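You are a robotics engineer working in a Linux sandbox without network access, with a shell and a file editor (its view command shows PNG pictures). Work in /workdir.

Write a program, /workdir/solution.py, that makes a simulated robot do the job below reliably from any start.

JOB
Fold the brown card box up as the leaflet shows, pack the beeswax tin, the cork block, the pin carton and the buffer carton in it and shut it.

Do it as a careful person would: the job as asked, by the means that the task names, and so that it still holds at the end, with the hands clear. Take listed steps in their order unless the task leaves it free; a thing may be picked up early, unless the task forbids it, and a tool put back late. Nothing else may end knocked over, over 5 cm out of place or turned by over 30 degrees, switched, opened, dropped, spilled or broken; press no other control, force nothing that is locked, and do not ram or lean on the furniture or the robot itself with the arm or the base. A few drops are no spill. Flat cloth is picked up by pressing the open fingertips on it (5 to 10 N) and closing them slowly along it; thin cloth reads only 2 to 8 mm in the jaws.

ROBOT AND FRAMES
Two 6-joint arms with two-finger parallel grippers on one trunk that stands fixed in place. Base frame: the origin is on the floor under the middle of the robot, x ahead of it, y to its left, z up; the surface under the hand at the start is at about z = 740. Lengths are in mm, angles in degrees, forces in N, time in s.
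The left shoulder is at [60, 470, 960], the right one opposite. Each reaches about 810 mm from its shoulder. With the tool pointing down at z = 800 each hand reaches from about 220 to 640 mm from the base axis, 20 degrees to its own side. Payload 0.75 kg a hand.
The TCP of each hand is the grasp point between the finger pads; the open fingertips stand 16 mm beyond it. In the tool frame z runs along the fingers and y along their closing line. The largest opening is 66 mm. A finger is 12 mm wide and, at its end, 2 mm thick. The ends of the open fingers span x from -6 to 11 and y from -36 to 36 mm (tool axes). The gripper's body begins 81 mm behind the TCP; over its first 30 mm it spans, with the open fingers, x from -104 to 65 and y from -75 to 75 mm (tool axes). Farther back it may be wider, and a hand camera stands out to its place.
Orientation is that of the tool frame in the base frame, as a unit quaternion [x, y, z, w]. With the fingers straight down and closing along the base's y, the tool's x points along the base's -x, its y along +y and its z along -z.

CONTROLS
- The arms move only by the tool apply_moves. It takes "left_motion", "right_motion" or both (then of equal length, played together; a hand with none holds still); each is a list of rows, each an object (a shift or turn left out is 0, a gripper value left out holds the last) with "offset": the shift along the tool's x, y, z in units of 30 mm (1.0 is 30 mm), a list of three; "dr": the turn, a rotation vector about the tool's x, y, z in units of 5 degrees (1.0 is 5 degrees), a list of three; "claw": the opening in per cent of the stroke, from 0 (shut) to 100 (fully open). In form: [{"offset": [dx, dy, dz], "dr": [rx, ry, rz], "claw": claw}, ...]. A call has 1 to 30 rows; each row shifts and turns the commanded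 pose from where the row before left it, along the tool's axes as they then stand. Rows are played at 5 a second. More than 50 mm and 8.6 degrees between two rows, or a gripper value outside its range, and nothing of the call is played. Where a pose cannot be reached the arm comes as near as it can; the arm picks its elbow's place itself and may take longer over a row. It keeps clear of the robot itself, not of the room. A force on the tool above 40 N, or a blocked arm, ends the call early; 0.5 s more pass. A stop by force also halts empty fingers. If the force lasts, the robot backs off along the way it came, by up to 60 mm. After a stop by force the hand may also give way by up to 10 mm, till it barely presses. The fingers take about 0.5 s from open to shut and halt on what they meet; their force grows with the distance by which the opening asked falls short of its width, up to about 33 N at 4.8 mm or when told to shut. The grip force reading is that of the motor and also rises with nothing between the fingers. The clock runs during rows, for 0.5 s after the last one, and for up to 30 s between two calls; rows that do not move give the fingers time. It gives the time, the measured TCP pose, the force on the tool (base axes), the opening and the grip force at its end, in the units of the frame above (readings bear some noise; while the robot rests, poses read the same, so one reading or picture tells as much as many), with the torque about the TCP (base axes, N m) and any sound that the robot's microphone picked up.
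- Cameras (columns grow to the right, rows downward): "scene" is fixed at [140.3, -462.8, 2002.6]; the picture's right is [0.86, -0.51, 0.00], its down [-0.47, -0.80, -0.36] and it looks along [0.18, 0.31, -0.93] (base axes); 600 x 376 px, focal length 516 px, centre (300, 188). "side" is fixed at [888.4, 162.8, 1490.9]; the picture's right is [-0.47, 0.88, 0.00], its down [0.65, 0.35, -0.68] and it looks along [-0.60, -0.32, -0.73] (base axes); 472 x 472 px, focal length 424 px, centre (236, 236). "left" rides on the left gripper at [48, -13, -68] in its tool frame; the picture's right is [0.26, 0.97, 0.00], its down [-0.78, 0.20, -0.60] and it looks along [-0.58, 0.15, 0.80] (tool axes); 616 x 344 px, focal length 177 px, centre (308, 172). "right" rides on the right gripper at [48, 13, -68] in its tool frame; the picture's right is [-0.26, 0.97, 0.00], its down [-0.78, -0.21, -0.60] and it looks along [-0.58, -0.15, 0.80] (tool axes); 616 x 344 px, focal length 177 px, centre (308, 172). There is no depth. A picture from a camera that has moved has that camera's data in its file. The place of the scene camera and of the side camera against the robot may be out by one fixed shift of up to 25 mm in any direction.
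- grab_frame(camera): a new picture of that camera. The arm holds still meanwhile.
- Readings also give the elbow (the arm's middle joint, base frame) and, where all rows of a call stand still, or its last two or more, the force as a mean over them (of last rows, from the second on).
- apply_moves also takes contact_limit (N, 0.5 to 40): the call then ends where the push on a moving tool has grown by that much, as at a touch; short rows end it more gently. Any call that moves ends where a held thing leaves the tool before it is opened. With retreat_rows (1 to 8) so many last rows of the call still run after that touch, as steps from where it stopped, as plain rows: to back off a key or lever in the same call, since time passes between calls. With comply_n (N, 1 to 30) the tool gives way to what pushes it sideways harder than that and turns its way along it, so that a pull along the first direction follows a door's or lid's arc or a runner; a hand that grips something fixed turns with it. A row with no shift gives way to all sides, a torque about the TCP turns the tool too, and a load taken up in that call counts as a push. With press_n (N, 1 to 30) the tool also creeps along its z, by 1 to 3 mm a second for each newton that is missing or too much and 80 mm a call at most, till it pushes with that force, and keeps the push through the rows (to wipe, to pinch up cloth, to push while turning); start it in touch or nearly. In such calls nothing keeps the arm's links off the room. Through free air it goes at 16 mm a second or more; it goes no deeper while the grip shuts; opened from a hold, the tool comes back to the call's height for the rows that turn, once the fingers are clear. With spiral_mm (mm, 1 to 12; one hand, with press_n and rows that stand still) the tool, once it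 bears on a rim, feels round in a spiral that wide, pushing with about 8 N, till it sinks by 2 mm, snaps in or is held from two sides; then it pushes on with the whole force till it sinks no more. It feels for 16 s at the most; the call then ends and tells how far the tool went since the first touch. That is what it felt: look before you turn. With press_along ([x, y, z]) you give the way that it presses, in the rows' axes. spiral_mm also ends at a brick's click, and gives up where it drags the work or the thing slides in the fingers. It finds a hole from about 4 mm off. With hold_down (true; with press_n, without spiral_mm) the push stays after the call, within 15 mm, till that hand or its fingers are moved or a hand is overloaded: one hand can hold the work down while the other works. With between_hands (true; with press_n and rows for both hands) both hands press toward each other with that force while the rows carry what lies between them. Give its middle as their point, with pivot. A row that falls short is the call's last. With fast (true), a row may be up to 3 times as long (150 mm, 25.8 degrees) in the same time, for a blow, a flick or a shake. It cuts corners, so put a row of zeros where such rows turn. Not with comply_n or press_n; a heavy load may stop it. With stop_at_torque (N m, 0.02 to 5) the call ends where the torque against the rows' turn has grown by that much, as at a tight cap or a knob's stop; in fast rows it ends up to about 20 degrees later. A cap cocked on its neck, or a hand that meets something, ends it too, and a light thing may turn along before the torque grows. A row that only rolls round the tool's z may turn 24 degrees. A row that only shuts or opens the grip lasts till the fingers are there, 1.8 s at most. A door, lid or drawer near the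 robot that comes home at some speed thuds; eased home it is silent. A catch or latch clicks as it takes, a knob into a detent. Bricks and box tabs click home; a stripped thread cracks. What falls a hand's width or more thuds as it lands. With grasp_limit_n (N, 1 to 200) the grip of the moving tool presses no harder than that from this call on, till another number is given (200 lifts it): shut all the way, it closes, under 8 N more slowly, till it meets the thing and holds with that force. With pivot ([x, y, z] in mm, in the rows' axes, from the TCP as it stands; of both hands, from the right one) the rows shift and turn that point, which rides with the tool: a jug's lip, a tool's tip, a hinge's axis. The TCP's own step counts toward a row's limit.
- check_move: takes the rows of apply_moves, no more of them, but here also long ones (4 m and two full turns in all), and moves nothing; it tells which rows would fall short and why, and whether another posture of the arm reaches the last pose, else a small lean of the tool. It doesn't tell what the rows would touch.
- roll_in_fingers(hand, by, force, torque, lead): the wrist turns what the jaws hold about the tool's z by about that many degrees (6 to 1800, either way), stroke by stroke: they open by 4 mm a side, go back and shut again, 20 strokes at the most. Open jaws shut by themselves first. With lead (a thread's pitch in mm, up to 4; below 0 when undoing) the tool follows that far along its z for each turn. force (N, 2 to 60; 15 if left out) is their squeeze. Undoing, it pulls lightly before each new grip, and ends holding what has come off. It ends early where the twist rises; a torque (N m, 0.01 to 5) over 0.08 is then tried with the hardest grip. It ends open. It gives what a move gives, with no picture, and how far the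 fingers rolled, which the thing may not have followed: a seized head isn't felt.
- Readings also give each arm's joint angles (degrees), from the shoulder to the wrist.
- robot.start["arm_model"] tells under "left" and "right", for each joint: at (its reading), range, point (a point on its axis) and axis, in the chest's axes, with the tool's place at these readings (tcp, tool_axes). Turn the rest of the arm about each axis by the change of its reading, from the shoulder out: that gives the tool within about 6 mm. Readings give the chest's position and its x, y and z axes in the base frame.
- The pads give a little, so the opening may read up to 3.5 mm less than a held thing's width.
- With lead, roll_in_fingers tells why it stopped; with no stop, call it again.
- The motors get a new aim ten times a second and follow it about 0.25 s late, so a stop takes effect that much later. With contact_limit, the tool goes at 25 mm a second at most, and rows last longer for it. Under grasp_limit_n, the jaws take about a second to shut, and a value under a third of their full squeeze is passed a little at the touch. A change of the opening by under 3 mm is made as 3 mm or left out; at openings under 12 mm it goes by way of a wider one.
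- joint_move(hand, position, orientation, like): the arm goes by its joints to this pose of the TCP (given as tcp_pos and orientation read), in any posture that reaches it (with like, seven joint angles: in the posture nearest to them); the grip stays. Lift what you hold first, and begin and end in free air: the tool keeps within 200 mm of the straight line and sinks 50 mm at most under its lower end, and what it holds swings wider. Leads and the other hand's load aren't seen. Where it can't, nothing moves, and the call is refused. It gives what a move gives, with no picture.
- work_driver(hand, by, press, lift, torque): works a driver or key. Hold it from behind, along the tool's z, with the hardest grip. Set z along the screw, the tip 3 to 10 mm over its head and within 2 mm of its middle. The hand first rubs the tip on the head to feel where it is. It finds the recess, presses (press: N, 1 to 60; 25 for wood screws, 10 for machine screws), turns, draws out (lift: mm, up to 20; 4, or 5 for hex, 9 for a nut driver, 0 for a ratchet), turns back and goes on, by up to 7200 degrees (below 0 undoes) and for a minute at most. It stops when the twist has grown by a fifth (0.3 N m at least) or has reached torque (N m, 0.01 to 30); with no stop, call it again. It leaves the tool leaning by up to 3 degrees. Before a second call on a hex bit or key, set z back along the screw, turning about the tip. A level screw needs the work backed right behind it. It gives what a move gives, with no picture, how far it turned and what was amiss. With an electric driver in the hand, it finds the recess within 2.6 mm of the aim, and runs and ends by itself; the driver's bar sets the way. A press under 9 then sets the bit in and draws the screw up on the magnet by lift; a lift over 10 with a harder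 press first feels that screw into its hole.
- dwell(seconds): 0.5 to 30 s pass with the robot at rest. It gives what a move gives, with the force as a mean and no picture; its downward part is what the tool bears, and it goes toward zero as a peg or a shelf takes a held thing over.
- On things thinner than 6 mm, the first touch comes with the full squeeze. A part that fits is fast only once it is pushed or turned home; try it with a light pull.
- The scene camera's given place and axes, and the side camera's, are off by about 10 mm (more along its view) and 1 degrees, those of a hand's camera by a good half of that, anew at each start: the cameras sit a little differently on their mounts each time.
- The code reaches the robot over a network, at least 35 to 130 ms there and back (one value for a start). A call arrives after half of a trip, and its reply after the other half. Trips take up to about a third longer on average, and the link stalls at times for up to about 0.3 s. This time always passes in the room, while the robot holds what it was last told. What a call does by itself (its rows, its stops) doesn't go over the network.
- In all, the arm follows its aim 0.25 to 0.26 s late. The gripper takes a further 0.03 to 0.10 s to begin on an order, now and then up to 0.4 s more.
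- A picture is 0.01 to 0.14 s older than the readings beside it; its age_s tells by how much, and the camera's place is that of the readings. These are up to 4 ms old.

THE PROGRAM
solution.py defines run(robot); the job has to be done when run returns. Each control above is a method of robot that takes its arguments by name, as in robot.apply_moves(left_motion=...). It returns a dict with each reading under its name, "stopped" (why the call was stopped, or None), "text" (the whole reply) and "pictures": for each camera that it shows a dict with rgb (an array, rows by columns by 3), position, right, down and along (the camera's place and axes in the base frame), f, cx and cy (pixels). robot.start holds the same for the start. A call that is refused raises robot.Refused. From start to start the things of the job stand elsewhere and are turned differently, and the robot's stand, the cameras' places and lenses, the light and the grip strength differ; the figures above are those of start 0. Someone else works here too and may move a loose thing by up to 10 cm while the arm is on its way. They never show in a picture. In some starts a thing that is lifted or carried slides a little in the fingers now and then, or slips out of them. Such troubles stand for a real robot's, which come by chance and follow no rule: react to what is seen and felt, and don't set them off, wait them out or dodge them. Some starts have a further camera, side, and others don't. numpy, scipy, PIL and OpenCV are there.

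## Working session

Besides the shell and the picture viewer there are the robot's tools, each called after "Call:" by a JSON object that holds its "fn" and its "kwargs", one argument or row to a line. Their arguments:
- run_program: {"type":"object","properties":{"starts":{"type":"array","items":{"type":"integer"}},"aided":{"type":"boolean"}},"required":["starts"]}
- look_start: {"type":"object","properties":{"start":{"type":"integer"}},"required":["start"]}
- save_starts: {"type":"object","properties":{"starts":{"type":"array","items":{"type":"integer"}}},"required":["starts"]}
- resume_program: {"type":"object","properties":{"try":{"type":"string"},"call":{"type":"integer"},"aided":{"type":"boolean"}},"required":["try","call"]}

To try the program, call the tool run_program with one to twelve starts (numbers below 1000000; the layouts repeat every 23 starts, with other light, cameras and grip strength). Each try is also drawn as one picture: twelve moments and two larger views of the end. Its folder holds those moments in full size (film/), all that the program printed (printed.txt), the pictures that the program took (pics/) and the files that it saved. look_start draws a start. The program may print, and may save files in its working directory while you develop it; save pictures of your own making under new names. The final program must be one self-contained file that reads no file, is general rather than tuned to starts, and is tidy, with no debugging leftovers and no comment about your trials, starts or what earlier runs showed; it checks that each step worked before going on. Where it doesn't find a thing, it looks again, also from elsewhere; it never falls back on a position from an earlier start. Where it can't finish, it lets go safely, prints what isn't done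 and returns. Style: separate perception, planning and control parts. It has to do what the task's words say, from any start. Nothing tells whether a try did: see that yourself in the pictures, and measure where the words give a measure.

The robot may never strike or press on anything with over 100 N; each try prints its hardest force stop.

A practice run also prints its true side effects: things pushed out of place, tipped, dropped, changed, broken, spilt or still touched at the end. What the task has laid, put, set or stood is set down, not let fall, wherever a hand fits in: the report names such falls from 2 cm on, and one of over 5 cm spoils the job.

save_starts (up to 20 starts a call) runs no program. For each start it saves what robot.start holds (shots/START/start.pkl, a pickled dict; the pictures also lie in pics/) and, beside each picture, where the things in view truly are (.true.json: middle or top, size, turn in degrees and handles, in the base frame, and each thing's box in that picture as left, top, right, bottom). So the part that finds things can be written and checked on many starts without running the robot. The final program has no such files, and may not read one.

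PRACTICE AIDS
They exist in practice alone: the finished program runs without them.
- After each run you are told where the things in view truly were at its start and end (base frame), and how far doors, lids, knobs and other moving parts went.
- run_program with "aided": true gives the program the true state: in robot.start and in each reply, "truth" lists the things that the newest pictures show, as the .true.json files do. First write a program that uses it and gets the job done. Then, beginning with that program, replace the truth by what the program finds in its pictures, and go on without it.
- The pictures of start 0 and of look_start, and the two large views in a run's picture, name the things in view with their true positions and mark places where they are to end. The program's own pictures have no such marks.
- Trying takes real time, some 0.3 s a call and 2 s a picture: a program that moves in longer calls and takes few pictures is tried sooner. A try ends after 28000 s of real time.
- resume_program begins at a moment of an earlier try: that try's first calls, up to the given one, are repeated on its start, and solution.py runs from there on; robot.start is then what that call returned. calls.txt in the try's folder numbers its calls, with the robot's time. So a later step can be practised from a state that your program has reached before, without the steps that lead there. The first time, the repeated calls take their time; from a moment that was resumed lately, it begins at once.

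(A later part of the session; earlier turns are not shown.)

```bash
cd /workdir && ls && cat src/p0_base.py src/p1_model.py
```

```text
L
__pycache__
an1.py
an2.py
an3.py
an4.py
an5.py
avg.npy
avg.py
col.py
dev.py
dv.py
ex.py
geo0.py
kin.py
mont.py
pics
rect.py
runs
shots
solution.py
src
start0
t1.py
t2.py
v
import re
from dataclasses import dataclass, field, replace

import cv2
import numpy as np
from scipy.spatial.transform import Rotation

HANDS = ("left", "right")
SIGN = {"left": 1, "right": -1}
OTHER = {"left": "right", "right": "left"}
EX, EY, EZ = np.eye(3)


class Failed(Exception):
    """A step could not be done."""


def vec(*values):
    return np.array(values, float)


def unit(v):
    v = np.asarray(v, float)
    return v / np.linalg.norm(v)


def spin(rotvec):
    """Rotation matrix of a rotation vector (radians)."""
    return cv2.Rodrigues(np.asarray(rotvec, float))[0]


def rotvec_of(matrix):
    return Rotation.from_matrix(matrix).as_rotvec()


def turn(axis, degrees):
    return spin(np.radians(degrees) * unit(axis))


def sind(degrees):
    return np.sin(np.radians(degrees))


def cosd(degrees):
    return np.cos(np.radians(degrees))


def wrap(degrees, period=360.0):
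    return (degrees + period / 2) % period - period / 2
from p0_base import *

# ----------------------------------------------------------------------------
# The box. Its frame lies on the table under the middle of the base, with X
# toward the lid, Y to the left and Z up.
# ----------------------------------------------------------------------------

CARD = 3.0


@dataclass
class Panel:
    parent: str
    hinge: np.ndarray       # a point on its crease
    out: np.ndarray         # from the crease toward the free edge, when flat
    outline: np.ndarray


def make_panels():
    panels = {}

    def add(name, parent, hinge, out, outline):
        panels[name] = Panel(parent, vec(*hinge, CARD / 2), out, np.array(outline, float))

    def strip(x0, y0, x1, y1):
        return [(x0, -y0), (x1, -y1), (x1, y1), (x0, y0)]

    add("base", "", (0, 0), EX, strip(-61.5, 106.5, 61.5, 106.5))
    add("front wall", "base", (-61.5, 0), -EX, strip(-61.5, 105.5, -104.6, 105.5))
    add("wall top", "front wall", (-104.6, 0), -EX, strip(-104.6, 104, -111.1, 104))
    add("inner wall", "wall top", (-111.1, 0), -EX, strip(-111.1, 103.5, -150.5, 100))
    add("back wall", "base", (61.5, 0), EX, strip(61.5, 105, 104.7, 105))
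    add("lid", "back wall", (104.7, 0), EX, strip(104.7, 102, 217.5, 102))
    add("flap", "lid", (217.5, 0), EX, strip(217.5, 96, 252.5, 85.5))
    for hand, s in SIGN.items():
        side, flip = hand + " side", vec(1, s)
        add(side, "base", (0, s * 106.5), s * EY, flip * [
            (-58.3, 106.5), (58.3, 106.5), (58.3, 149.7), (-58.3, 149.7)])
        add(hand + " front ear", side, (-58.3, s * 128), -EX, flip * [
            (-58.3, 109.5), (-58.3, 147.6), (-94, 147.6), (-112.5, 138), (-112.5, 109.5)])
        add(hand + " back ear", side, (58.3, s * 128), EX, flip * [
            (58.3, 110), (58.3, 147.6), (90, 147.6), (109, 137.5), (109, 110)])
        add(hand + " wing", "lid", (160, s * 102), s * EY, flip * [
            (110, 102), (119, 117.5), (150, 137), (198, 137), (211, 102)])
    return panels


PANELS = make_panels()


def panel_frames(angles):
    """Turn and shift that carry each panel from the flat blank to its folded place."""
    frames = {"": (np.eye(3), np.zeros(3))}
    for name, panel in PANELS.items():
        rot, shift = frames[panel.parent]
        fold = turn(np.cross(panel.out, EZ), angles.get(name, 0.0))
        frames[name] = rot @ fold, shift + rot @ (panel.hinge - fold @ panel.hinge)
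    return frames
```

```bash
cd /workdir && cat src/p3_control.py
```

```text
from p0_base import *

# ----------------------------------------------------------------------------
# Control
# ----------------------------------------------------------------------------

TIP = 16.0          # fingertips beyond the TCP
STROKE = 66.0       # largest opening
JOINTS = [0, 1, 3, 4, 5, 6]
STIFFNESS = vec(66, 300, 250, 50, 50, 20)                   # N m / rad
FRICTION = np.radians([0.10, 0.10, 0.42, 0.15, 0.24, 0.17])  # lag of a moving joint
SAG = np.radians([0.0, 0.05, 0.45, 0.0, 0.0, 0.0])          # rest beyond the command
FRICTION_BY_REACH = np.radians([0, 1.55, 0, 0, 0, 0]) / 1000  # more of both for each mm
SAG_BY_REACH = np.radians([0, 2.1, 0, 0, 0, 0]) / 1000


class Chain:
    """Kinematics of one arm, up to the middle between the fingertips."""

    def __init__(self, model, chest):
        self.rest = np.radians(np.array(model["at"])[JOINTS])
        self.limits = np.radians(np.array(model["range"])[JOINTS])
        self.points = np.array(model["point"])[JOINTS] + chest
        self.axes = np.array([unit(a) for a in np.array(model["axis"])[JOINTS]])
        self.tool = Rotation.from_matrix(np.array(model["tool_axes"]).T).as_matrix()
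        self.tip = np.array(model["tcp"]) + chest + TIP * self.tool[:, 2]

    def forward(self, q):
        """Tip, tool axes and Jacobian at the joint angles q."""
        rot, shift = np.eye(3), np.zeros(3)
        points, axes = np.zeros((6, 3)), np.zeros((6, 3))
        for i in range(6):
            points[i], axes[i] = rot @ self.points[i] + shift, rot @ self.axes[i]
            rot = rot @ spin(self.axes[i] * (q[i] - self.rest[i]))
            shift = points[i] - rot @ self.points[i]
        tip = rot @ self.tip + shift
        return tip, rot @ self.tool, np.vstack([np.cross(axes, tip - points).T, axes.T])

    def inverse(self, tip, rot, q):
        """Joint angles near q for a pose, and by how much they miss it."""
        weight = vec(1, 1, 1, 200, 200, 200)
        for _ in range(60):
            at, axes, jac = self.forward(q)
            miss = weight * np.r_[tip - at, rotvec_of(rot @ axes.T)]
            if np.linalg.norm(miss) < 0.02:
                break
            jac = jac * weight[:, None]
            step = np.linalg.solve(jac.T @ jac + 25 * np.eye(6), jac.T @ miss)
            q = np.clip(q + step / max(1, np.abs(step).max() / 0.3), *self.limits.T)
        return q, np.linalg.norm(miss)


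@dataclass
class Goal:
    """Where the middle between the fingertips is to be, and how it is to push."""
    tip: np.ndarray
    rot: np.ndarray
    gap: float = 0.0
    force: np.ndarray = field(default_factory=lambda: np.zeros(3))

    def moved(self, shift):
        return replace(self, tip=self.tip + shift)

    def toward(self, other, part):
        swing = rotvec_of(other.rot @ self.rot.T)
        return Goal(self.tip + part * (other.tip - self.tip), spin(part * swing) @ self.rot,
                    self.gap + part * (other.gap - self.gap),
                    self.force + part * (other.force - self.force))


class Arm:
    """One soft arm: turns goals into rows, allowing for sag, friction and give."""

    def __init__(self, hand, reading):
        self.hand = hand
        self.chain = Chain(reading["arm_model"][hand], np.array(reading["chest position"]))
        self.shift = np.zeros(3)    # true tip minus the tip as read
        self.twist = np.eye(3)      # true tool axes from those read
        self.sag = SAG.copy()
        self.slip = np.zeros(6)     # the way each joint last moved, -1 to 1
        self.q = self.chain.rest
        self.read(reading)
        self.restart()

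    def read(self, reading):
        self.read_rot = Rotation.from_quat(reading[self.hand + "_orientation"]).as_matrix()
        self.read_tip = np.array(reading[self.hand + "_tcp_pos"]) + TIP * self.read_rot[:, 2]
        near = np.radians(np.array(reading[self.hand + "_joint angles"])[JOINTS])
        self.q = self.chain.inverse(self.read_tip, self.read_rot, near)[0]
        self.gap = reading[self.hand + "_grip_width"]
        self.push = -np.array(reading[self.hand + "_wrist_force"])

    def restart(self):
        """Take the pose as read for the command, as the robot does after a stop."""
        self.command = self.tcp_at(self.q - self.droop(self.q))
        self.aim = self.q.copy()
        self.goal = Goal(self.tip, self.rot, self.gap)

    @property
    def tip(self):
        return self.read_tip + self.shift

    @property
    def rot(self):
        return self.twist @ self.read_rot

    def solve(self, goal, near=None):
        near = self.aim if near is None else near
        return self.chain.inverse(goal.tip - self.shift, self.twist.T @ goal.rot, near)

    def steps(self, goal, step, swing):
        angle = np.degrees(np.linalg.norm(rotvec_of(goal.rot @ self.goal.rot.T)))
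        return int(np.ceil(max(np.linalg.norm(goal.tip - self.goal.tip) / step, angle / swing,
                               np.linalg.norm(goal.force - self.goal.force) / 6, 1e-3)))

    def command_for(self, goal):
        """Joint command that brings the arm on to a goal close to the last one."""
        q, miss = self.solve(goal)
        if miss > 3:
            raise Failed(f"the {self.hand} hand cannot reach {np.round(goal.tip)}")
        lever = self.chain.forward(q)[2][:3].T / 1000 / STIFFNESS[:, None]
        give = lever @ goal.force
        motion = q - self.aim + 0.3 * lever @ (goal.force - self.goal.force)
        self.slip = np.clip(self.slip + motion / np.radians(0.08), -1, 1)
        self.aim, self.goal = q, goal
        lag = (FRICTION + self.reach(q) * FRICTION_BY_REACH) * self.slip
        return self.tcp_at(q - self.droop(q) + lag + give)

    def tcp_at(self, q):
        tip, rot, _ = self.chain.forward(q)
        return tip - TIP * rot[:, 2], rot

    def reach(self, q):
        """Lever of the gripper's weight about the shoulder."""
        _, rot, jac = self.chain.forward(q)
        return abs(jac[2, 1] - np.cross(jac[3:, 1], 130 * rot[:, 2])[2])

    def droop(self, q):
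        return self.sag + self.reach(q) * SAG_BY_REACH

    def way_to(self, command):
        """Shift and turn, in the units of a row, from the last command to this one."""
        position, rot = self.command
        return (rot.T @ (command[0] - position) / 30,
                np.degrees(rotvec_of(rot.T @ command[1])) / 5)

    def row(self, command, part, gap):
        """A row that goes the given part of the way to a command."""
        offset, swing = (np.round(part * v, 2) for v in self.way_to(command))
        position, rot = self.command
        self.command = position + rot @ offset * 30, rot @ spin(np.radians(swing * 5))
        return {"offset": offset.tolist(), "dr": swing.tolist(),
                "claw": float(np.clip(100 * gap / STROKE, 0, 100))}

    def adopt(self, force):
        """The goal of staying where the tip has come to bear, pushing with this force."""
        self.goal = replace(self.goal, tip=self.tip, force=force)
        self.aim = self.solve(self.goal)[0]
        return self.goal

    def learn_sag(self):
        """In free air, whatever is left of the miss is sag."""
        self.sag += 0.6 * (self.q - self.aim)


class Rig:
    """Both arms."""

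    def __init__(self, robot):
        self.robot = robot
        self.reading = robot.start
        self.arms = {hand: Arm(hand, robot.start) for hand in HANDS}

    def __getitem__(self, hand):
        return self.arms[hand]

    def take(self, reading):
        self.reading = reading
        for arm in self.arms.values():
            arm.read(reading)

    def jump(self, hand, goal):
        """Go by the joints through free air; this also sets the command afresh."""
        arm = self[hand]
        q = arm.solve(goal, arm.chain.rest)[0]
        tip, rot, _ = arm.chain.forward(q)
        before = arm.q
        self.take(self.robot.joint_move(
            hand=hand, position=(tip - TIP * rot[:, 2]).tolist(),
            orientation=Rotation.from_matrix(rot).as_quat().tolist(),
            like=np.insert(np.degrees(q), 2, 0.0).tolist()))
        arm.restart()
        arm.command = tip - TIP * rot[:, 2], rot
        arm.slip = np.sign(arm.q - before)
        arm.sag = SAG.copy()

    def move(self, paths, step=35.0, swing=6.5, rest=0, carrying=False, **options):
        """Play goals, or lists of them, by hand. Tells whether all was played."""
        paths = {h: p if isinstance(p, list) else [p] for h, p in paths.items()}
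        stages = [{hand: path[min(i, len(path) - 1)] for hand, path in paths.items()}
                  for i in range(max(map(len, paths.values())))]
        for _ in range(5):
            held = {h: arm.goal for h, arm in self.arms.items() if arm.goal.force.any()}
            left = self.play(stages, step, swing, rest, options)
            if not left:
                return True
            if carrying or "left the tool" not in self.reading["stopped"]:
                break
            stages = [{**held, **stage} for stage in left]
        return False

    def play(self, stages, step, swing, rest, options):
        """Gives the stages that a stop has left unplayed."""
        rows, stage_of_row = {hand: [] for hand in stages[0]}, []
        for i, ends in enumerate(stages + rest * stages[-1:]):
            starts = {hand: self[hand].goal for hand in ends}
            count = max(self[hand].steps(end, step, swing) for hand, end in ends.items())
            for k in range(1, count + 1):
                added = self.add_rows(rows, {h: starts[h].toward(ends[h], k / count) for h in ends})
                stage_of_row += added * [min(i, len(stages) - 1)]
        for i in range(0, len(stage_of_row), 30):
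            motions = {hand + "_motion": rows[hand][i:i + 30] for hand in rows}
            self.take(self.robot.apply_moves(**motions, **options))
            if self.reading["stopped"]:
                for arm in self.arms.values():
                    arm.restart()
                row = re.search(r"row (\d+)", self.reading["text"])
                return stages[stage_of_row[i + (int(row[1]) - 1 if row else 0)]:]
        return []

    def add_rows(self, rows, goals):
        ends = {hand: self[hand].command_for(goal) for hand, goal in goals.items()}
        longest = max(np.linalg.norm(v) for h in goals for v in self[h].way_to(ends[h]))
        count = int(longest / 1.6) + 1
        for left in range(count, 0, -1):
            for hand, end in ends.items():
                rows[hand].append(self[hand].row(end, 1 / left, goals[hand].gap))
        return count

    def place(self, paths, within=3.0, **options):
        """Move through free air and settle on the last goal."""
        done = self.move(paths, **options)
        for last in (False, False, True):
            if not done:
                break
            for hand in paths:
                self[hand].learn_sag()
            paths = {h: self[h].goal for h in paths
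                     if np.linalg.norm(self[h].tip - self[h].goal.tip) > within}
            if last or not paths:
                break
            done = self.move(paths)
        return done

    def feel(self, hand, path=None, newtons=3.0, **options):
        """Keep the fingertips lightly on what lies below, first letting them sink on to it."""
        arm = self[hand]
        done = self.move({hand: path or arm.goal}, press_n=newtons,
                         press_along=(-arm.command[1][2]).tolist(), **options)
        if done:
            crept = (arm.tip[2] - arm.goal.tip[2]) * EZ
            arm.command = arm.command[0] + crept, arm.command[1]
            arm.goal = arm.goal.moved(crept)
            arm.aim = arm.solve(arm.goal)[0]
        return done

    def land(self, hand, depth=20.0):
        """Sink till the fingertips bear on something."""
        arm = self[hand]
        floor = arm.tip[2] - depth
        while arm.tip[2] > floor:
            before = arm.tip[2]
            if not self.feel(hand, newtons=4.0, rest=7):
                return False
            if arm.push[2] < -5 or before - arm.tip[2] < 0.5:
                return True
        return False

    def press(self, hand, newtons):
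        """Bear down on the spot where the fingertips stand."""
        arm = self[hand]
        force = -(newtons - 3) * EZ
        for _ in range(3):
            if not self.move({hand: replace(arm.goal, force=force)}):
                return False
            missing = newtons + arm.push[2]
            if abs(missing) < 4:
                break
            force = force - 0.8 * missing * EZ
        return True
```

```bash
cd /workdir && cat ex.py dv.py; cat solution.py
```

```text
from dv import *
def tool(lx,ly,close):
    """fingers leaning by lx, ly degrees toward +X, +Y; close = direction of the tool's y"""
    z=unit([np.tan(np.radians(lx)),np.tan(np.radians(ly)),-1]); y=unit(np.array(close,float)-z*(z@close))
    return np.column_stack([np.cross(y,z),y,z])
class X:
    def __init__(s,robot,n0=0,run=None):
        s.spy=Spy(robot,n0); s.rig=Rig(s.spy); s.spy.rig=s.rig; s.snap={}
        if run:
            import glob
            s.rig.arms,T=pickle.loads(pickle.load(open(glob.glob('/workdir/runs/%s*/snap.pkl'%run)[0],'rb'))[n0]); s.spy.T={**T,**s.spy.T}
            s.rig.take(robot.start)
        s.loc()
    def mark(s):
        s.snap[s.spy.n]=pickle.dumps((s.rig.arms,s.spy.T)); pickle.dump(s.snap,open('snap.pkl','wb'))
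    def loc(s):
        if getattr(s.spy,'onlid',0): return s.lidframe()
        s.c,y=s.spy.box(); s.B=turn(EZ,y)
    def g(s,p,R,gap=0,F=(0,0,0),finger=0):
        """finger: direction (box frame) that picks the finger whose tip is at p"""
        p=np.array(p,float)
        if not np.isscalar(finger): p=p-np.sign(R[:,1]@finger)*gap/2*R[:,1]
        return Goal(s.c+s.B@p,s.B@R,gap,s.B@np.array(F,float))
    def mv(s,tag='',**kw):
        s.spy.tag=tag; s.ok(s.rig.move({h:kw.pop(h) for h in HANDS if h in kw},**kw))
    def pl(s,tag='',**kw):
        s.spy.tag=tag; s.ok(s.rig.place({h:kw.pop(h) for h in HANDS if h in kw},**kw))
    def ok(s,v):
        if not v: s.pic('scene','left','right'); raise Failed('stopped')
        s.mark()
    def pic(s,*cams):
        for c in cams: s.spy.grab_frame(camera=c)
        s.spy.save(); s.mark()
    def sync(s):
        for h in HANDS:
            a=s.rig[h]; s.rig.jump(h,Goal(a.tip+[0,0,5],a.rot,a.gap))
        s.spy.grab_frame(camera='scene'); s.loc(); log(s.spy.state(True))
    def feel(s,tag,h,*a,**kw):
        s.spy.tag=tag; return s.rig.feel(h,*a,**kw)
    def hold(s,h,p,R,F=20):
        p=vec(p[0],p[1],3); a=s.rig[h]
        s.pl('hold',**{h:s.g(p+[0,0,7],R)})
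        s.spy.tag='touch'; s.rig.land(h); s.spy.tag='press'; s.rig.press(h,F)
        s.loc()
    def lift(s,h,z=70):
        a=s.rig[h]; g=replace(a.goal,force=np.zeros(3))
        s.pl('lift',within=9,**{h:[g,g.moved(vec(0,0,740+z-g.tip[2]))]})
    def scoop(s,h,hinge,out,r,k,tilt=10,N=10,tops=(14,28,45),ly=0):
        hinge=vec(hinge[0],hinge[1],0); out=np.array(out,float); a=s.rig[h]; s.spy.finger={h:out}
        R=tool(-tilt*out[0],-tilt*out[1]+ly,EY if out@EX==0 else -EX*SIGN[h]); P=hinge+(r+7)*out
        e=lambda th:s.B@(out*cosd(th)+EZ*sind(th))
        F=lambda th:(1.0+0.8*k*min(th,7.5+0.425*th)/r*1000)*e(th+90)-N*e(th)
        for i in range(4):
            s.loc()
            s.pl('over',**{h:[s.g(P+40*EZ,R,66,finger=out),s.g(P+7*EZ,R,66,finger=out)]})
            s.spy.tag='land'; s.rig.land(h); z0=a.tip[2]
            s.feel('slide',h,a.goal.moved(-11*e(0)),step=1.5,rest=2)
            s.mv('load',**{h:a.adopt(-N*e(0)-2*EZ)}); p0=a.tip; t=0
            for top in tops:
                g=a.goal
                s.mv('arc%d'%top,step=4,**{h:[replace(g.moved(r*(e(u)-e(t))),force=F(u)) for u in np.linspace(t,top,4)]})
                p=a.tip-p0+r*e(0); p[2]=a.tip[2]-z0; t=np.degrees(np.arctan2(p[2],p@e(0))); rr=np.hypot(p[2],p@e(0)); log('   t %.0f r %.1f'%(t,rr))
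                held=rr>r-7
                if not held: log('SLIPPED'); break
            g=replace(a.goal,force=np.zeros(3))
            s.pl('off',within=9,step=10,**{h:[g.moved(8*e(0)),g.moved(22*e(0)+10*EZ)]})
            if held: return
        s.ok(False)
    def sweep(s,h,hinge,out,r0,k,peak,stops=(),r=33,wait=0,tilt=30,ly=0):
        hinge=vec(hinge[0],hinge[1],1.5); out=np.array(out,float); a=s.rig[h]; s.spy.finger={h:out}
        R=tool(-tilt*out[0],-tilt*out[1]+ly,EY if out@EX==0 else -EX*SIGN[h])
        s.pl('over',**{h:[s.g(hinge+(r0+10)*out+25*EZ,R,66,finger=out)]})
        def at(th,f=1):
            e=out*cosd(th)+EZ*sind(th); n=-out*sind(th)+EZ*cosd(th)
            return s.g(hinge+r*e-1.5*n,R,66,f*(k*(7.5+0.425*th)/r*1000*np.clip((th-10)/40,0,1)*n),out)
        s.mv('under',step=6,**{h:[s.g(hinge+(r0+8)*out+3*EZ,R,66,finger=out),at(6)]})
        t0=6; s.at=at
        for b in (*stops,peak):
            s.mv('arc%d'%b,step=6,**{h:[at(t) for t in np.linspace(t0,b,int((b-t0)/10)+2)[1:]]}); t0=b
        if wait: s.spy.dwell(seconds=wait)
        s.pl('back',within=9,step=12,**{h:[at(t,0) for t in np.linspace(peak,55,5)]+[at(55,0).moved(s.B@(8*out+50*EZ))]})
        s.spy.finger={}
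    def take_hold(s,h,X0=0,Y0=45,F=23):
        sg=SIGN[h]; o=OTHER[h]; Rh=tool(0,20*sg,EY)
        s.pl('ready',within=9,**{o:s.g((X0,-sg*Y0,80),Rh),h:s.g((X0,sg*158,80),tool(0,-12*sg,EY),66,finger=sg*EY)})
        s.hold(o,(X0,-sg*Y0),Rh,F)
    def side(s,h,peak=125):
        sg=SIGN[h]; s.take_hold(h)
        s.scoop(h,(0,sg*106.5),sg*EY,43.2,0.0062)
        s.sweep(h,(0,sg*106.5),sg*EY,43.2,0.0062,peak,wait=30)
        s.lift(OTHER[h])
    def ear(s,h,fx,peak=150,r=30,z=24,lean=4,stops=(),wait=20):
        sg=SIGN[h]; axis=turn(EX,-sg*lean)@EZ; root=vec(fx*58.3,sg*106.5,1.5); R0=turn(EX,-sg*lean)@tool(0,0,EY)
        def at(ph,gap=0,up=0):
            T=turn(axis,-sg*fx*ph); return s.g(root+T@(r*fx*EX)+(z+up)*axis,T@R0,gap)
        ph0=s.spy.ang(h[0].upper()+('FE' if fx<0 else 'BE'))
        s.pl('over',**{h:[at(ph0,50,50).moved(s.B@(6*sg*EY))]})
        s.mv('down',**{h:[at(ph0,50).moved(s.B@(6*sg*EY))]},step=15)
        s.mv('grip',**{h:[at(ph0,20),at(ph0)]},rest=3)
        for b in (*stops,peak):
            s.mv('ear%d'%b,**{h:[at(p) for p in np.linspace(ph0,b,int((b-ph0)/12)+2)[1:]]}); ph0=b
        s.spy.dwell(seconds=wait)
        s.mv('back',**{h:[at(p) for p in np.linspace(peak,75,4)[1:]]})
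        s.mv('open',**{h:[at(75,30)]},rest=3)
        s.pl('up',within=9,**{h:[at(75,30,60)]})
    def pitch(s,top=90,L0=43,Xg=-15,zg=21,F=8,extra=4,xs=(410,395,274)):
        hinge=vec(-61.5,0,1.5); h0=(s.c+s.B@hinge)[0]
        def at(h,ps,gap=0,f=0,up=0,back=False):
            sg=SIGN[h]; S=turn(EX,-sg*10); T=turn(EY,-ps); R=S@tool(-L0,0,EY)
            p=vec(Xg,sg*106.5,1.5)+zg*S@EZ-up*R[:,2]
            dx=(np.interp(ps,[12,55],[xs[2],xs[1]]) if back else np.interp(ps,[10,36,45,top],[h0,xs[0],xs[0],xs[1]]))-h0
            return s.g(hinge+T@(p-hinge),turn(EY,-np.interp(ps,[15,40],[0,extra]))@T@R,gap,-f*EZ).moved(dx*EX)
        both=lambda fn:{h:fn(h) for h in HANDS}
        s.pl('over',**both(lambda h:[at(h,0,36,up=70)]))
        s.mv('down',step=15,**both(lambda h:[at(h,0,36)]))
        s.mv('grip',rest=3,**both(lambda h:[at(h,0)]))
        a=0
        for b in (28,45,65,top):
            s.mv('pitch%d'%b,swing=4,step=12,**both(lambda h:[at(h,p,0,np.interp(p,[35,70],[0,F])) for p in np.linspace(a,b,5)[1:]])); a=b
        s.pic('side'); s.spy.dwell(seconds=30)
        s.mv('return',swing=4,**both(lambda h:[at(h,p,back=True) for p in np.linspace(top,5,18)[1:]]))
        s.mv('open',rest=2,**both(lambda h:[at(h,5,30,back=True)]))
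        s.pl('up',within=9,**both(lambda h:[replace(at(h,15,30,back=True),tip=s.rig[h].goal.tip+[10,0,70])]))
    def roll(s,h,Y=40,rB=26,d=14):
        from p1_model import panel_frames
        sg=SIGN[h]; o=OTHER[h]; Rh=tool(-10,22*sg,EY); R=lambda l:tool(l,-10*sg,sg*EX)
        s.pl('ready',within=9,**{o:s.g((22,-sg*52,90),Rh),h:s.g((-90,sg*(Y+20),130),R(-12),66)})
        s.hold(o,(22,-sg*52),Rh,20); s.spy.finger={h:-EX}; fw0=s.spy.ang('FW')
        def on(fw,al,r,off):
            T,t=panel_frames({'front wall':fw,'wall top':min(al*.7,90),'inner wall':al-min(al*.7,90)})['inner wall']
            return T@vec(-111.1-r,sg*Y,-off)+t,T@EZ
        def edge(fw,F=0,out=0):
            l=np.interp(fw,[fw0,88],[-12,12]); E,n=on(fw,0,39.4,0)
            return s.g(E-d*vec(-sind(l+4),0,cosd(l+4))-out*EX,R(l),66,F*n,-EX)
        def pad(al,l,F):
            B,n=on(84,al,rB,1); return s.g(B,R(l),66,F*n,-EX)
        s.pl('over',**{h:[edge(fw0,0,8).moved(vec(6,0,35)),edge(fw0,0,8)]})
        s.mv('fw',step=6,swing=4,**{h:[edge(t,3) for t in np.linspace(fw0,84,6)]})
        s.mv('p50',step=6,**{h:[pad(15,18,4),pad(30,22,4),pad(50,25,5)]})
        s.mv('p100',step=6,**{h:[pad(70,25,5),pad(90,25,6)]}); s.spy.dwell(seconds=30)
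        s.pl('back',within=9,**{h:[pad(60,25,0),pad(30,22,0),pad(30,22,0).moved(vec(-45,0,0)),pad(30,22,0).moved(vec(-50,0,40))]})
        s.pic('side',o); s.loc()
        fw0=s.spy.ang('FW'); al0=s.spy.ang('WT')+s.spy.ang('IW'); s.spy.finger={h:EX}
        def at(fw,al,xA=None,lean=0,off=2,F=0,Fx=0):
            B,n=on(fw,al,rB,off)
            return s.g(B,R(lean),0 if xA is None else np.clip((B[0]-xA)/cosd(lean),0,66),F*n+Fx*EX,EX)
        s.pl('over',**{h:[at(fw0,al0,None,20,14).moved(40*EZ),at(fw0,al0,None,20,14)]})
        s.mv('a45',step=6,**{h:[at(fw0,al0,None,20,2,2),at((fw0+84)/2,al0+8,None,20,2,3),at(84,al0+18,None,20,2,4)]})
        s.mv('a90',step=6,**{h:[at(84,75,-84,17,1,F=5),at(84,90,-84,15,0,F=6)]})
        s.mv('a120',step=5,**{h:[at(87,105,-74,15,0,F=8),at(90,120,-66,12,0,F=8)]}); s.pic('side',o)
    def tuck(s,h,tag,pts,Y=40,**kw):
        """pts: (inner finger X, z, outer finger X, lean, Fx, Fz)"""
        sg=SIGN[h]; s.spy.finger={h:EX}
        s.mv(tag,step=4,swing=3,**kw,**{h:[s.g((x,sg*Y,z),tool(l,-10*sg,sg*EX),max(0,(x-xa)/cosd(l)),(fx,0,fz),EX) for x,z,xa,l,fx,fz in pts]})
    def unroll(s,h):
        s.tuck(h,'rot',[(-58,19,-58,-8,4,0)],rest=2)
        s.mv('open',rest=2,**{h:replace(s.rig[h].goal,gap=30,force=np.zeros(3))}); s.spy.finger={}
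        s.lift(h,100); o=OTHER[h]; s.mv('drag',step=8,**{o:s.rig[o].goal.moved(vec(-28,0,0))}); s.lift(o,100); s.loc()
    def backear(s,h,peak=148,r=37,z=29,wait=20):
        sg=SIGN[h]; o=OTHER[h]; root=vec(58.3,sg*106.5,0); Rh=tool(0,22*sg,EY)
        def at(ph,gap=0,up=0):
            T=turn(EZ,-sg*ph); return s.g(root+T@(r*EX)+(z+up)*EZ,T@tool(15,0,EY),gap)
        s.pl('ready',within=9,**{o:s.g((-10,-sg*48,90),Rh),h:at(0,36,60)})
        s.hold(o,(-10,-sg*48),Rh,15)
        s.pl('over',**{h:at(0,36,30)})
        s.mv('down',**{h:[at(0,36)]},step=15)
        s.mv('grip',**{h:[at(0)]},rest=3)
        s.mv('ear',**{h:[at(p) for p in np.linspace(0,peak,14)[1:]]})
        s.spy.dwell(seconds=wait)
        s.mv('back',**{h:[at(p) for p in np.linspace(peak,92,6)[1:]]})
        s.mv('open',**{h:[at(92,24)]},rest=3)
        s.pl('up',within=9,**{h:[at(92,24,60)]}); s.lift(o,90)
    def lidframe(s):
        t=s.spy.T['brown card box back wall']; y=-unit(vec(*t['axis'][:2],0)); s.B=np.column_stack([np.cross(y,EZ),y,EZ]); s.c=vec(*t['pivot'][:2],740)-61.5*s.B[:,0]; s.spy.frame=s.c,np.degrees(np.arctan2(s.B[1,0],s.B[0,0]))
    def pitch2(s,top=92,L0=40,Xg=15,zg=22,F=7,hx=288,rest=46):
        hinge=vec(61.5,0,1.5); h0=(s.c+s.B@hinge)[0]
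        def at(h,ps,gap=0,f=0,up=0,back=False):
            sg=SIGN[h]; T=turn(EY,ps); R=turn(EX,-sg*3)@tool(L0,0,EY)
            p=vec(Xg,sg*106.5,zg)-up*R[:,2]
            dx=(hx if back else np.interp(ps,[8,50],[h0,hx]))-h0
            return s.g(hinge+T@(p-hinge),T@R,gap,-f*EZ).moved(dx*EX)
        both=lambda fn:{h:fn(h) for h in HANDS}
        s.pl('high',within=9,**both(lambda h:[s.g((0,SIGN[h]*120,130),tool(10,0,EY),36)]))
        s.pl('over',**both(lambda h:[at(h,0,36).moved(45*EZ)]))
        s.mv('down',step=15,**both(lambda h:[at(h,0,36)]))
        s.mv('grip',rest=3,**both(lambda h:[at(h,0)]))
        a=0
        for b in (20,45,65,top):
            s.mv('pitch%d'%b,swing=4,step=12,**both(lambda h:[at(h,p,0,np.interp(p,[35,70],[0,F])) for p in np.linspace(a,b,5)[1:]])); a=b
        s.pic('side'); s.spy.dwell(seconds=30)
        s.mv('return',swing=4,**both(lambda h:[at(h,p,back=True) for p in np.linspace(top,rest,10)[1:]]))
        s.mv('open',rest=2,**both(lambda h:[at(h,rest,30,back=True)]))
        s.pl('up',within=9,**both(lambda h:[at(h,rest,30,up=70,back=True)]))
    def wing(s,h,peak=140):
        sg=SIGN[h]; o=OTHER[h]; Rh=tool(0,20*sg,EY)
        s.pl('ready',within=9,**{o:s.g((174,-sg*45,80),Rh),h:s.g((174,sg*150,80),tool(0,-12*sg,EY),66,finger=sg*EY)})
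        s.hold(o,(174,-sg*45),Rh,23)
        s.scoop(h,(174,sg*102),sg*EY,35,0.0055)
        s.sweep(h,(174,sg*102),sg*EY,35,0.0055,peak,r=26,wait=30,stops=(90,))
        s.lift(o)
    def flap(s,h,peak=130):
        sg=SIGN[h]; o=OTHER[h]; Rh=tool(10,22*sg,EY)
        s.pl('ready',within=9,**{o:s.g((160,-sg*50,80),Rh),h:s.g((255,sg*40,80),tool(-10,-10*sg,-sg*EX),66,finger=EX)})
        s.hold(o,(160,-sg*50),Rh,23)
        s.scoop(h,(217.5,sg*30),EX,35,0.0065,ly=-10*sg)
        s.sweep(h,(217.5,sg*30),EX,35,0.0065,peak,r=26,wait=30,stops=(90,),tilt=22,ly=-12*sg)
        s.lift(o)
    def touch(s,h,z=-2):
        """sink by position till the tip stalls"""
        a=s.rig[h]; s.mv('sink',step=4,**{h:a.goal.moved(z*EZ)})
        for _ in range(6):
            z0=a.tip[2]; s.mv('sink',**{h:a.goal.moved(-3*EZ)})
            if a.push[2]<-9 or (z0-a.tip[2]<0.7 and a.tip[2]-a.goal.tip[2]>3): return
    def scoop2(s,h,hinge,out,r,M,tilt=10,N=14,tops=(15,30,45),ly=0,back=0.4):
        hinge=vec(hinge[0],hinge[1],0); out=np.array(out,float); a=s.rig[h]; s.spy.finger={h:out}; o=OTHER[h]; b=s.rig[o]
        R=tool(-tilt*out[0],-tilt*out[1]+ly,EY if out@EX==0 else -EX*SIGN[h]); P=hinge+(r+7)*out
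        e=lambda th:s.B@(out*cosd(th)+EZ*sind(th))
        F=lambda th:M*min(th/12,1)*(0.7+0.3*th/90)/r*1000*e(th+90)-N*e(th); held0=b.goal
        for i in range(3):
            s.loc()
            s.pl('over',**{h:[s.g(P+40*EZ,R,66,finger=out),s.g(P+7*EZ,R,66,finger=out)]})
            s.touch(h,-7); z0=a.tip[2]; g=a.adopt(-4*EZ)
            s.mv('slide',step=2,**{h:replace(g.moved(-7*e(0)),force=-4*EZ-3*e(0))})
            s.mv('load',**{h:replace(a.goal,force=-3*EZ-N*e(0)),o:replace(held0,force=held0.force+back*N*e(0))}); p0=a.tip; t=0
            a.adopt(a.goal.force)
            for top in tops:
                g=a.goal
                s.mv('arc%d'%top,step=4,**{h:[replace(g.moved(r*(e(u)-e(t))),force=F(u)) for u in np.linspace(t,top,4)]})
                p=a.tip-p0+r*e(0); p[2]=a.tip[2]-z0; t=np.degrees(np.arctan2(p[2],p@e(0))); rr=np.hypot(p[2],p@e(0)); log('   t %.0f r %.1f'%(t,rr))
                held=rr>r-9
                if not held: log('SLIPPED'); break
            g=replace(a.goal,force=np.zeros(3))
            s.mv('off',step=10,**{h:[g.moved(8*e(0)),g.moved(22*e(0)+10*EZ)],o:held0})
            if held: return
        s.ok(False)
    def sweep2(s,h,hinge,out,r0,M,peak,stops=(),r=26,wait=30,tilt=30,ly=0,t0=6):
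        hinge=vec(hinge[0],hinge[1],1.5); out=np.array(out,float); a=s.rig[h]; s.spy.finger={h:out}
        R=tool(-tilt*out[0],-tilt*out[1]+ly,EY if out@EX==0 else -EX*SIGN[h])
        def at(th,f=1):
            e=out*cosd(th)+EZ*sind(th); n=-out*sind(th)+EZ*cosd(th)
            return s.g(hinge+r*e-1.5*n,R,66,f*(M*(0.7+0.3*th/90)/r*1000*np.clip((th-5)/40,0,1)*n),out)
        if t0<10:
            s.pl('over',**{h:[s.g(hinge+(r0+10)*out+25*EZ,R,66,finger=out)]})
            s.mv('under',step=6,**{h:[s.g(hinge+(r0+8)*out+3*EZ,R,66,finger=out),at(t0)]})
        for b in (*stops,peak):
            s.mv('arc%d'%b,step=6,**{h:[at(t) for t in np.linspace(t0,b,int((b-t0)/10)+2)[1:]]}); t0=b
        if wait: s.spy.dwell(seconds=wait)
        s.mv('back',step=12,**{h:[at(t,0) for t in np.linspace(peak,55,5)]+[at(55,0).moved(s.B@(8*out+50*EZ))]})
        s.spy.finger={}
    def wing2(s,h,peak=135):
        sg=SIGN[h]; o=OTHER[h]; Rh=tool(0,20*sg,EY)
        s.rig.jump(o,s.g((174,-sg*60,90),Rh)); s.rig.jump(h,s.g((174,sg*155,80),tool(0,-12*sg,EY),66,finger=sg*EY))
        s.mv('gap',**{h:replace(s.rig[h].goal,gap=66),o:replace(s.rig[o].goal,gap=0)})
        s.hold(o,(174,-sg*45),Rh,23)
        s.scoop2(h,(174,sg*102),sg*EY,35,0.2)
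        s.sweep2(h,(174,sg*102),sg*EY,35,0.2,peak,stops=(60,90))
        s.lift(o)
"""development harness: logs every call"""
import sys,pickle,os
sys.path.insert(0,'/workdir/src')
from p0_base import *
import p3_control as C
from p3_control import Goal,Rig
np.set_printoptions(precision=1,suppress=True,linewidth=200)
SHORT={'left side':'LS','right side':'RS','left front ear':'LFE','right front ear':'RFE','left back ear':'LBE','right back ear':'RBE','front wall':'FW','wall top':'WT','inner wall':'IW','back wall':'BW','lid':'LID','lid flap':'FLAP','left lid wing':'LW','right lid wing':'RW'}
_log=open('log.txt','w')
def log(*a):
    _log.write(' '.join(str(x) for x in a)+'\n'); _log.flush()
def f(v,n=0): return '('+','.join('%.*f'%(n,x) for x in v)+')'
class Spy:
    def __init__(s,robot,n0=0):
        s.r=robot; s.start=dict(robot.start); s.Refused=robot.Refused; s.n=n0; s.T={}; s.rig=None; s.tag=''; s.old={}; s.pics=[]; s.quiet=False; s.finger={}; s.rec=[]; s.onlid=0
        if 'arm_model' not in s.start: s.start['arm_model']=pickle.load(open('/workdir/shots/0/start.pkl','rb'))['arm_model']
        s.upd(s.start)
    def upd(s,r):
        s.now={t['name']:t for t in r.get('truth',[])}; s.T.update(s.now)
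    def ang(s,k):
        n=[a for a,b in SHORT.items() if b==k][0]; return s.T.get('brown card box '+n,{}).get('now',0.)
    def box(s):
        b=s.T['brown card box']; return vec(b['centre'][0],b['centre'][1],740.),b['yaw']+90
    def state(s,all=False):
        new={}
        b=s.T.get('brown card box')
        if b: new['box']='%g,%g,%g/y%g/t%g'%(*b['centre'],b['yaw']+90,b['tilt'])
        for k,v in SHORT.items():
            if 'brown card box '+k in s.T: new[v]=('%.1f' if 0.4<abs(s.T['brown card box '+k]['now'])<20 else '%.0f')%(s.T['brown card box '+k]['now']+1e-3)
        o=' '.join('%s=%s'%(k,v) for k,v in new.items() if (all or s.old.get(k,'0')!=v) and not (v=='-0' and s.old.get(k,'0')=='0'))
        s.old={k:('0' if v=='-0' else v) for k,v in new.items()}; return o
    def __getattr__(s,name):
        fn=getattr(s.r,name)
        def call(**kw):
            r=fn(**kw); s.n+=1; s.upd(r); o='#%d %s'%(s.n,s.tag); s.tag=''
            if name=='grab_frame':
                o+=' pic '+kw['camera']
                if s.rig: s.pics.append(dict(n=s.n,cam=kw['camera'],pic=r['pictures'][kw['camera']],truth=dict(s.T),now=list(s.now),reading={k:v for k,v in s.rig.reading.items() if k not in('pictures','text','truth','arm_model')}))
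            elif s.rig:
                for h in HANDS:
                    if h+'_motion' in kw or kw.get('hand')==h:
                        a=s.rig[h]; R=Rotation.from_quat(r[h+'_orientation']).as_matrix(); tip=np.array(r[h+'_tcp_pos'])+16*R[:,2]+a.shift
                        c,y=s.frame if s.onlid else s.box() if 'brown card box' in s.T else (np.zeros(3),0); B=turn(EZ,-y)
                        fg=s.finger.get(h); off=0 if fg is None else np.sign(R[:,1]@B.T@fg)*r[h+'_grip_width']/2*R[:,1]
                        o+=' %s%s e%s P%s %s'%(h[0].upper(),f(B@(tip+off-c),1 if fg is not None else 0),f(B@(tip-a.goal.tip),1),f(-B@np.array(r[h+'_wrist_force'])),'' if r[h+'_grip_width']>64.5 or r[h+'_grip_width']<1 else 'w%.0f'%r[h+'_grip_width'])
                extra=[l for l in r['text'].split('\n') if l and not l.startswith(('left','right','time','chest','stops so','stopped'))]
                o+=' '+' '.join(extra)[:200]
            st=s.state()
            if s.rig and name=='apply_moves':
                s.rec.append({h:dict(c=s.rig[h].command,s=s.rig[h].slip.copy(),Fff=s.rig[h].goal.force,moved=h+'_motion' in kw,opt=[k for k in kw if 'motion' not in k],stopped=r['stopped'],**{k:r[h+'_'+k] for k in('tcp_pos','orientation','wrist_force','moment','joint angles')}) for h in HANDS})
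            if not s.quiet or r['stopped']: log(o,'|',st,(r['stopped'] or '')[:160])
            return r
        return call
    def save(s): pickle.dump((s.start['arm_model'],s.rec),open('rec.pkl','wb')); pickle.dump(s.pics,open('pics.pkl','wb'))
import sys; sys.path.insert(0,'/workdir')
from ex import *
def run(robot):
    x=X(robot,165,'036'); x.spy.dwell(seconds=30); x.lidframe(); s=x; h='right'; o='left'; sg=-1
    piv=x.c+x.B@vec(61.5,0,1.5); ax=x.B@EY; g0={k:replace(x.rig[k].goal,force=np.zeros(3)) for k in HANDS}
    def at(k,ps): T=turn(ax,ps-92); return replace(g0[k],tip=piv+T@(g0[k].tip-piv),rot=T@g0[k].rot)
    x.mv('return',swing=4,**{k:[at(k,p) for p in np.linspace(92,37,10)] for k in HANDS})
    g=replace(x.rig[h].goal,gap=30); x.mv('open',rest=2,right=g); x.mv('up',right=g.moved(-70*g.rot[:,2]))
    x.pic('scene'); x.spy.onlid=1; x.loc(); x.spy.finger={h:EX}; R=tool(-25,10,EX); Y=-25
    x.pl('over',right=[x.g((215,Y-40,150),R,66,finger=EX),x.g((265,Y,70),R,66,finger=EX),x.g((265,Y,30),R,66,finger=EX)])
    x.mv('under',step=6,right=[x.g((262,Y,4),R,66,finger=EX),x.g((238,Y,4),R,66,finger=EX)]); x.pic('right','side')
    g=replace(x.rig[o].goal,gap=30); x.mv('open',rest=2,left=g); x.mv('up',left=g.moved(-70*g.rot[:,2]))
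    Rh=tool(12,-22,EY); x.pl('ready',left=x.g((150,55,100),Rh)); x.pl('ready',left=x.g((150,50,35),Rh))
    x.mv('press',step=5,left=x.g((150,50,3),Rh,0,(0,0,-10))); x.rig[o].adopt(-10*EZ); x.rig.press(o,23); x.pic('scene'); x.loc()
    x.sweep2(h,(217.5,Y),EX,35,0.35,125,stops=(45,90),tilt=25,ly=10,t0=12); x.lift(o); x.pic('scene')
    x.wing2('left'); x.pic('scene'); x.wing2('right'); x.pic('scene','side','left','right')
```

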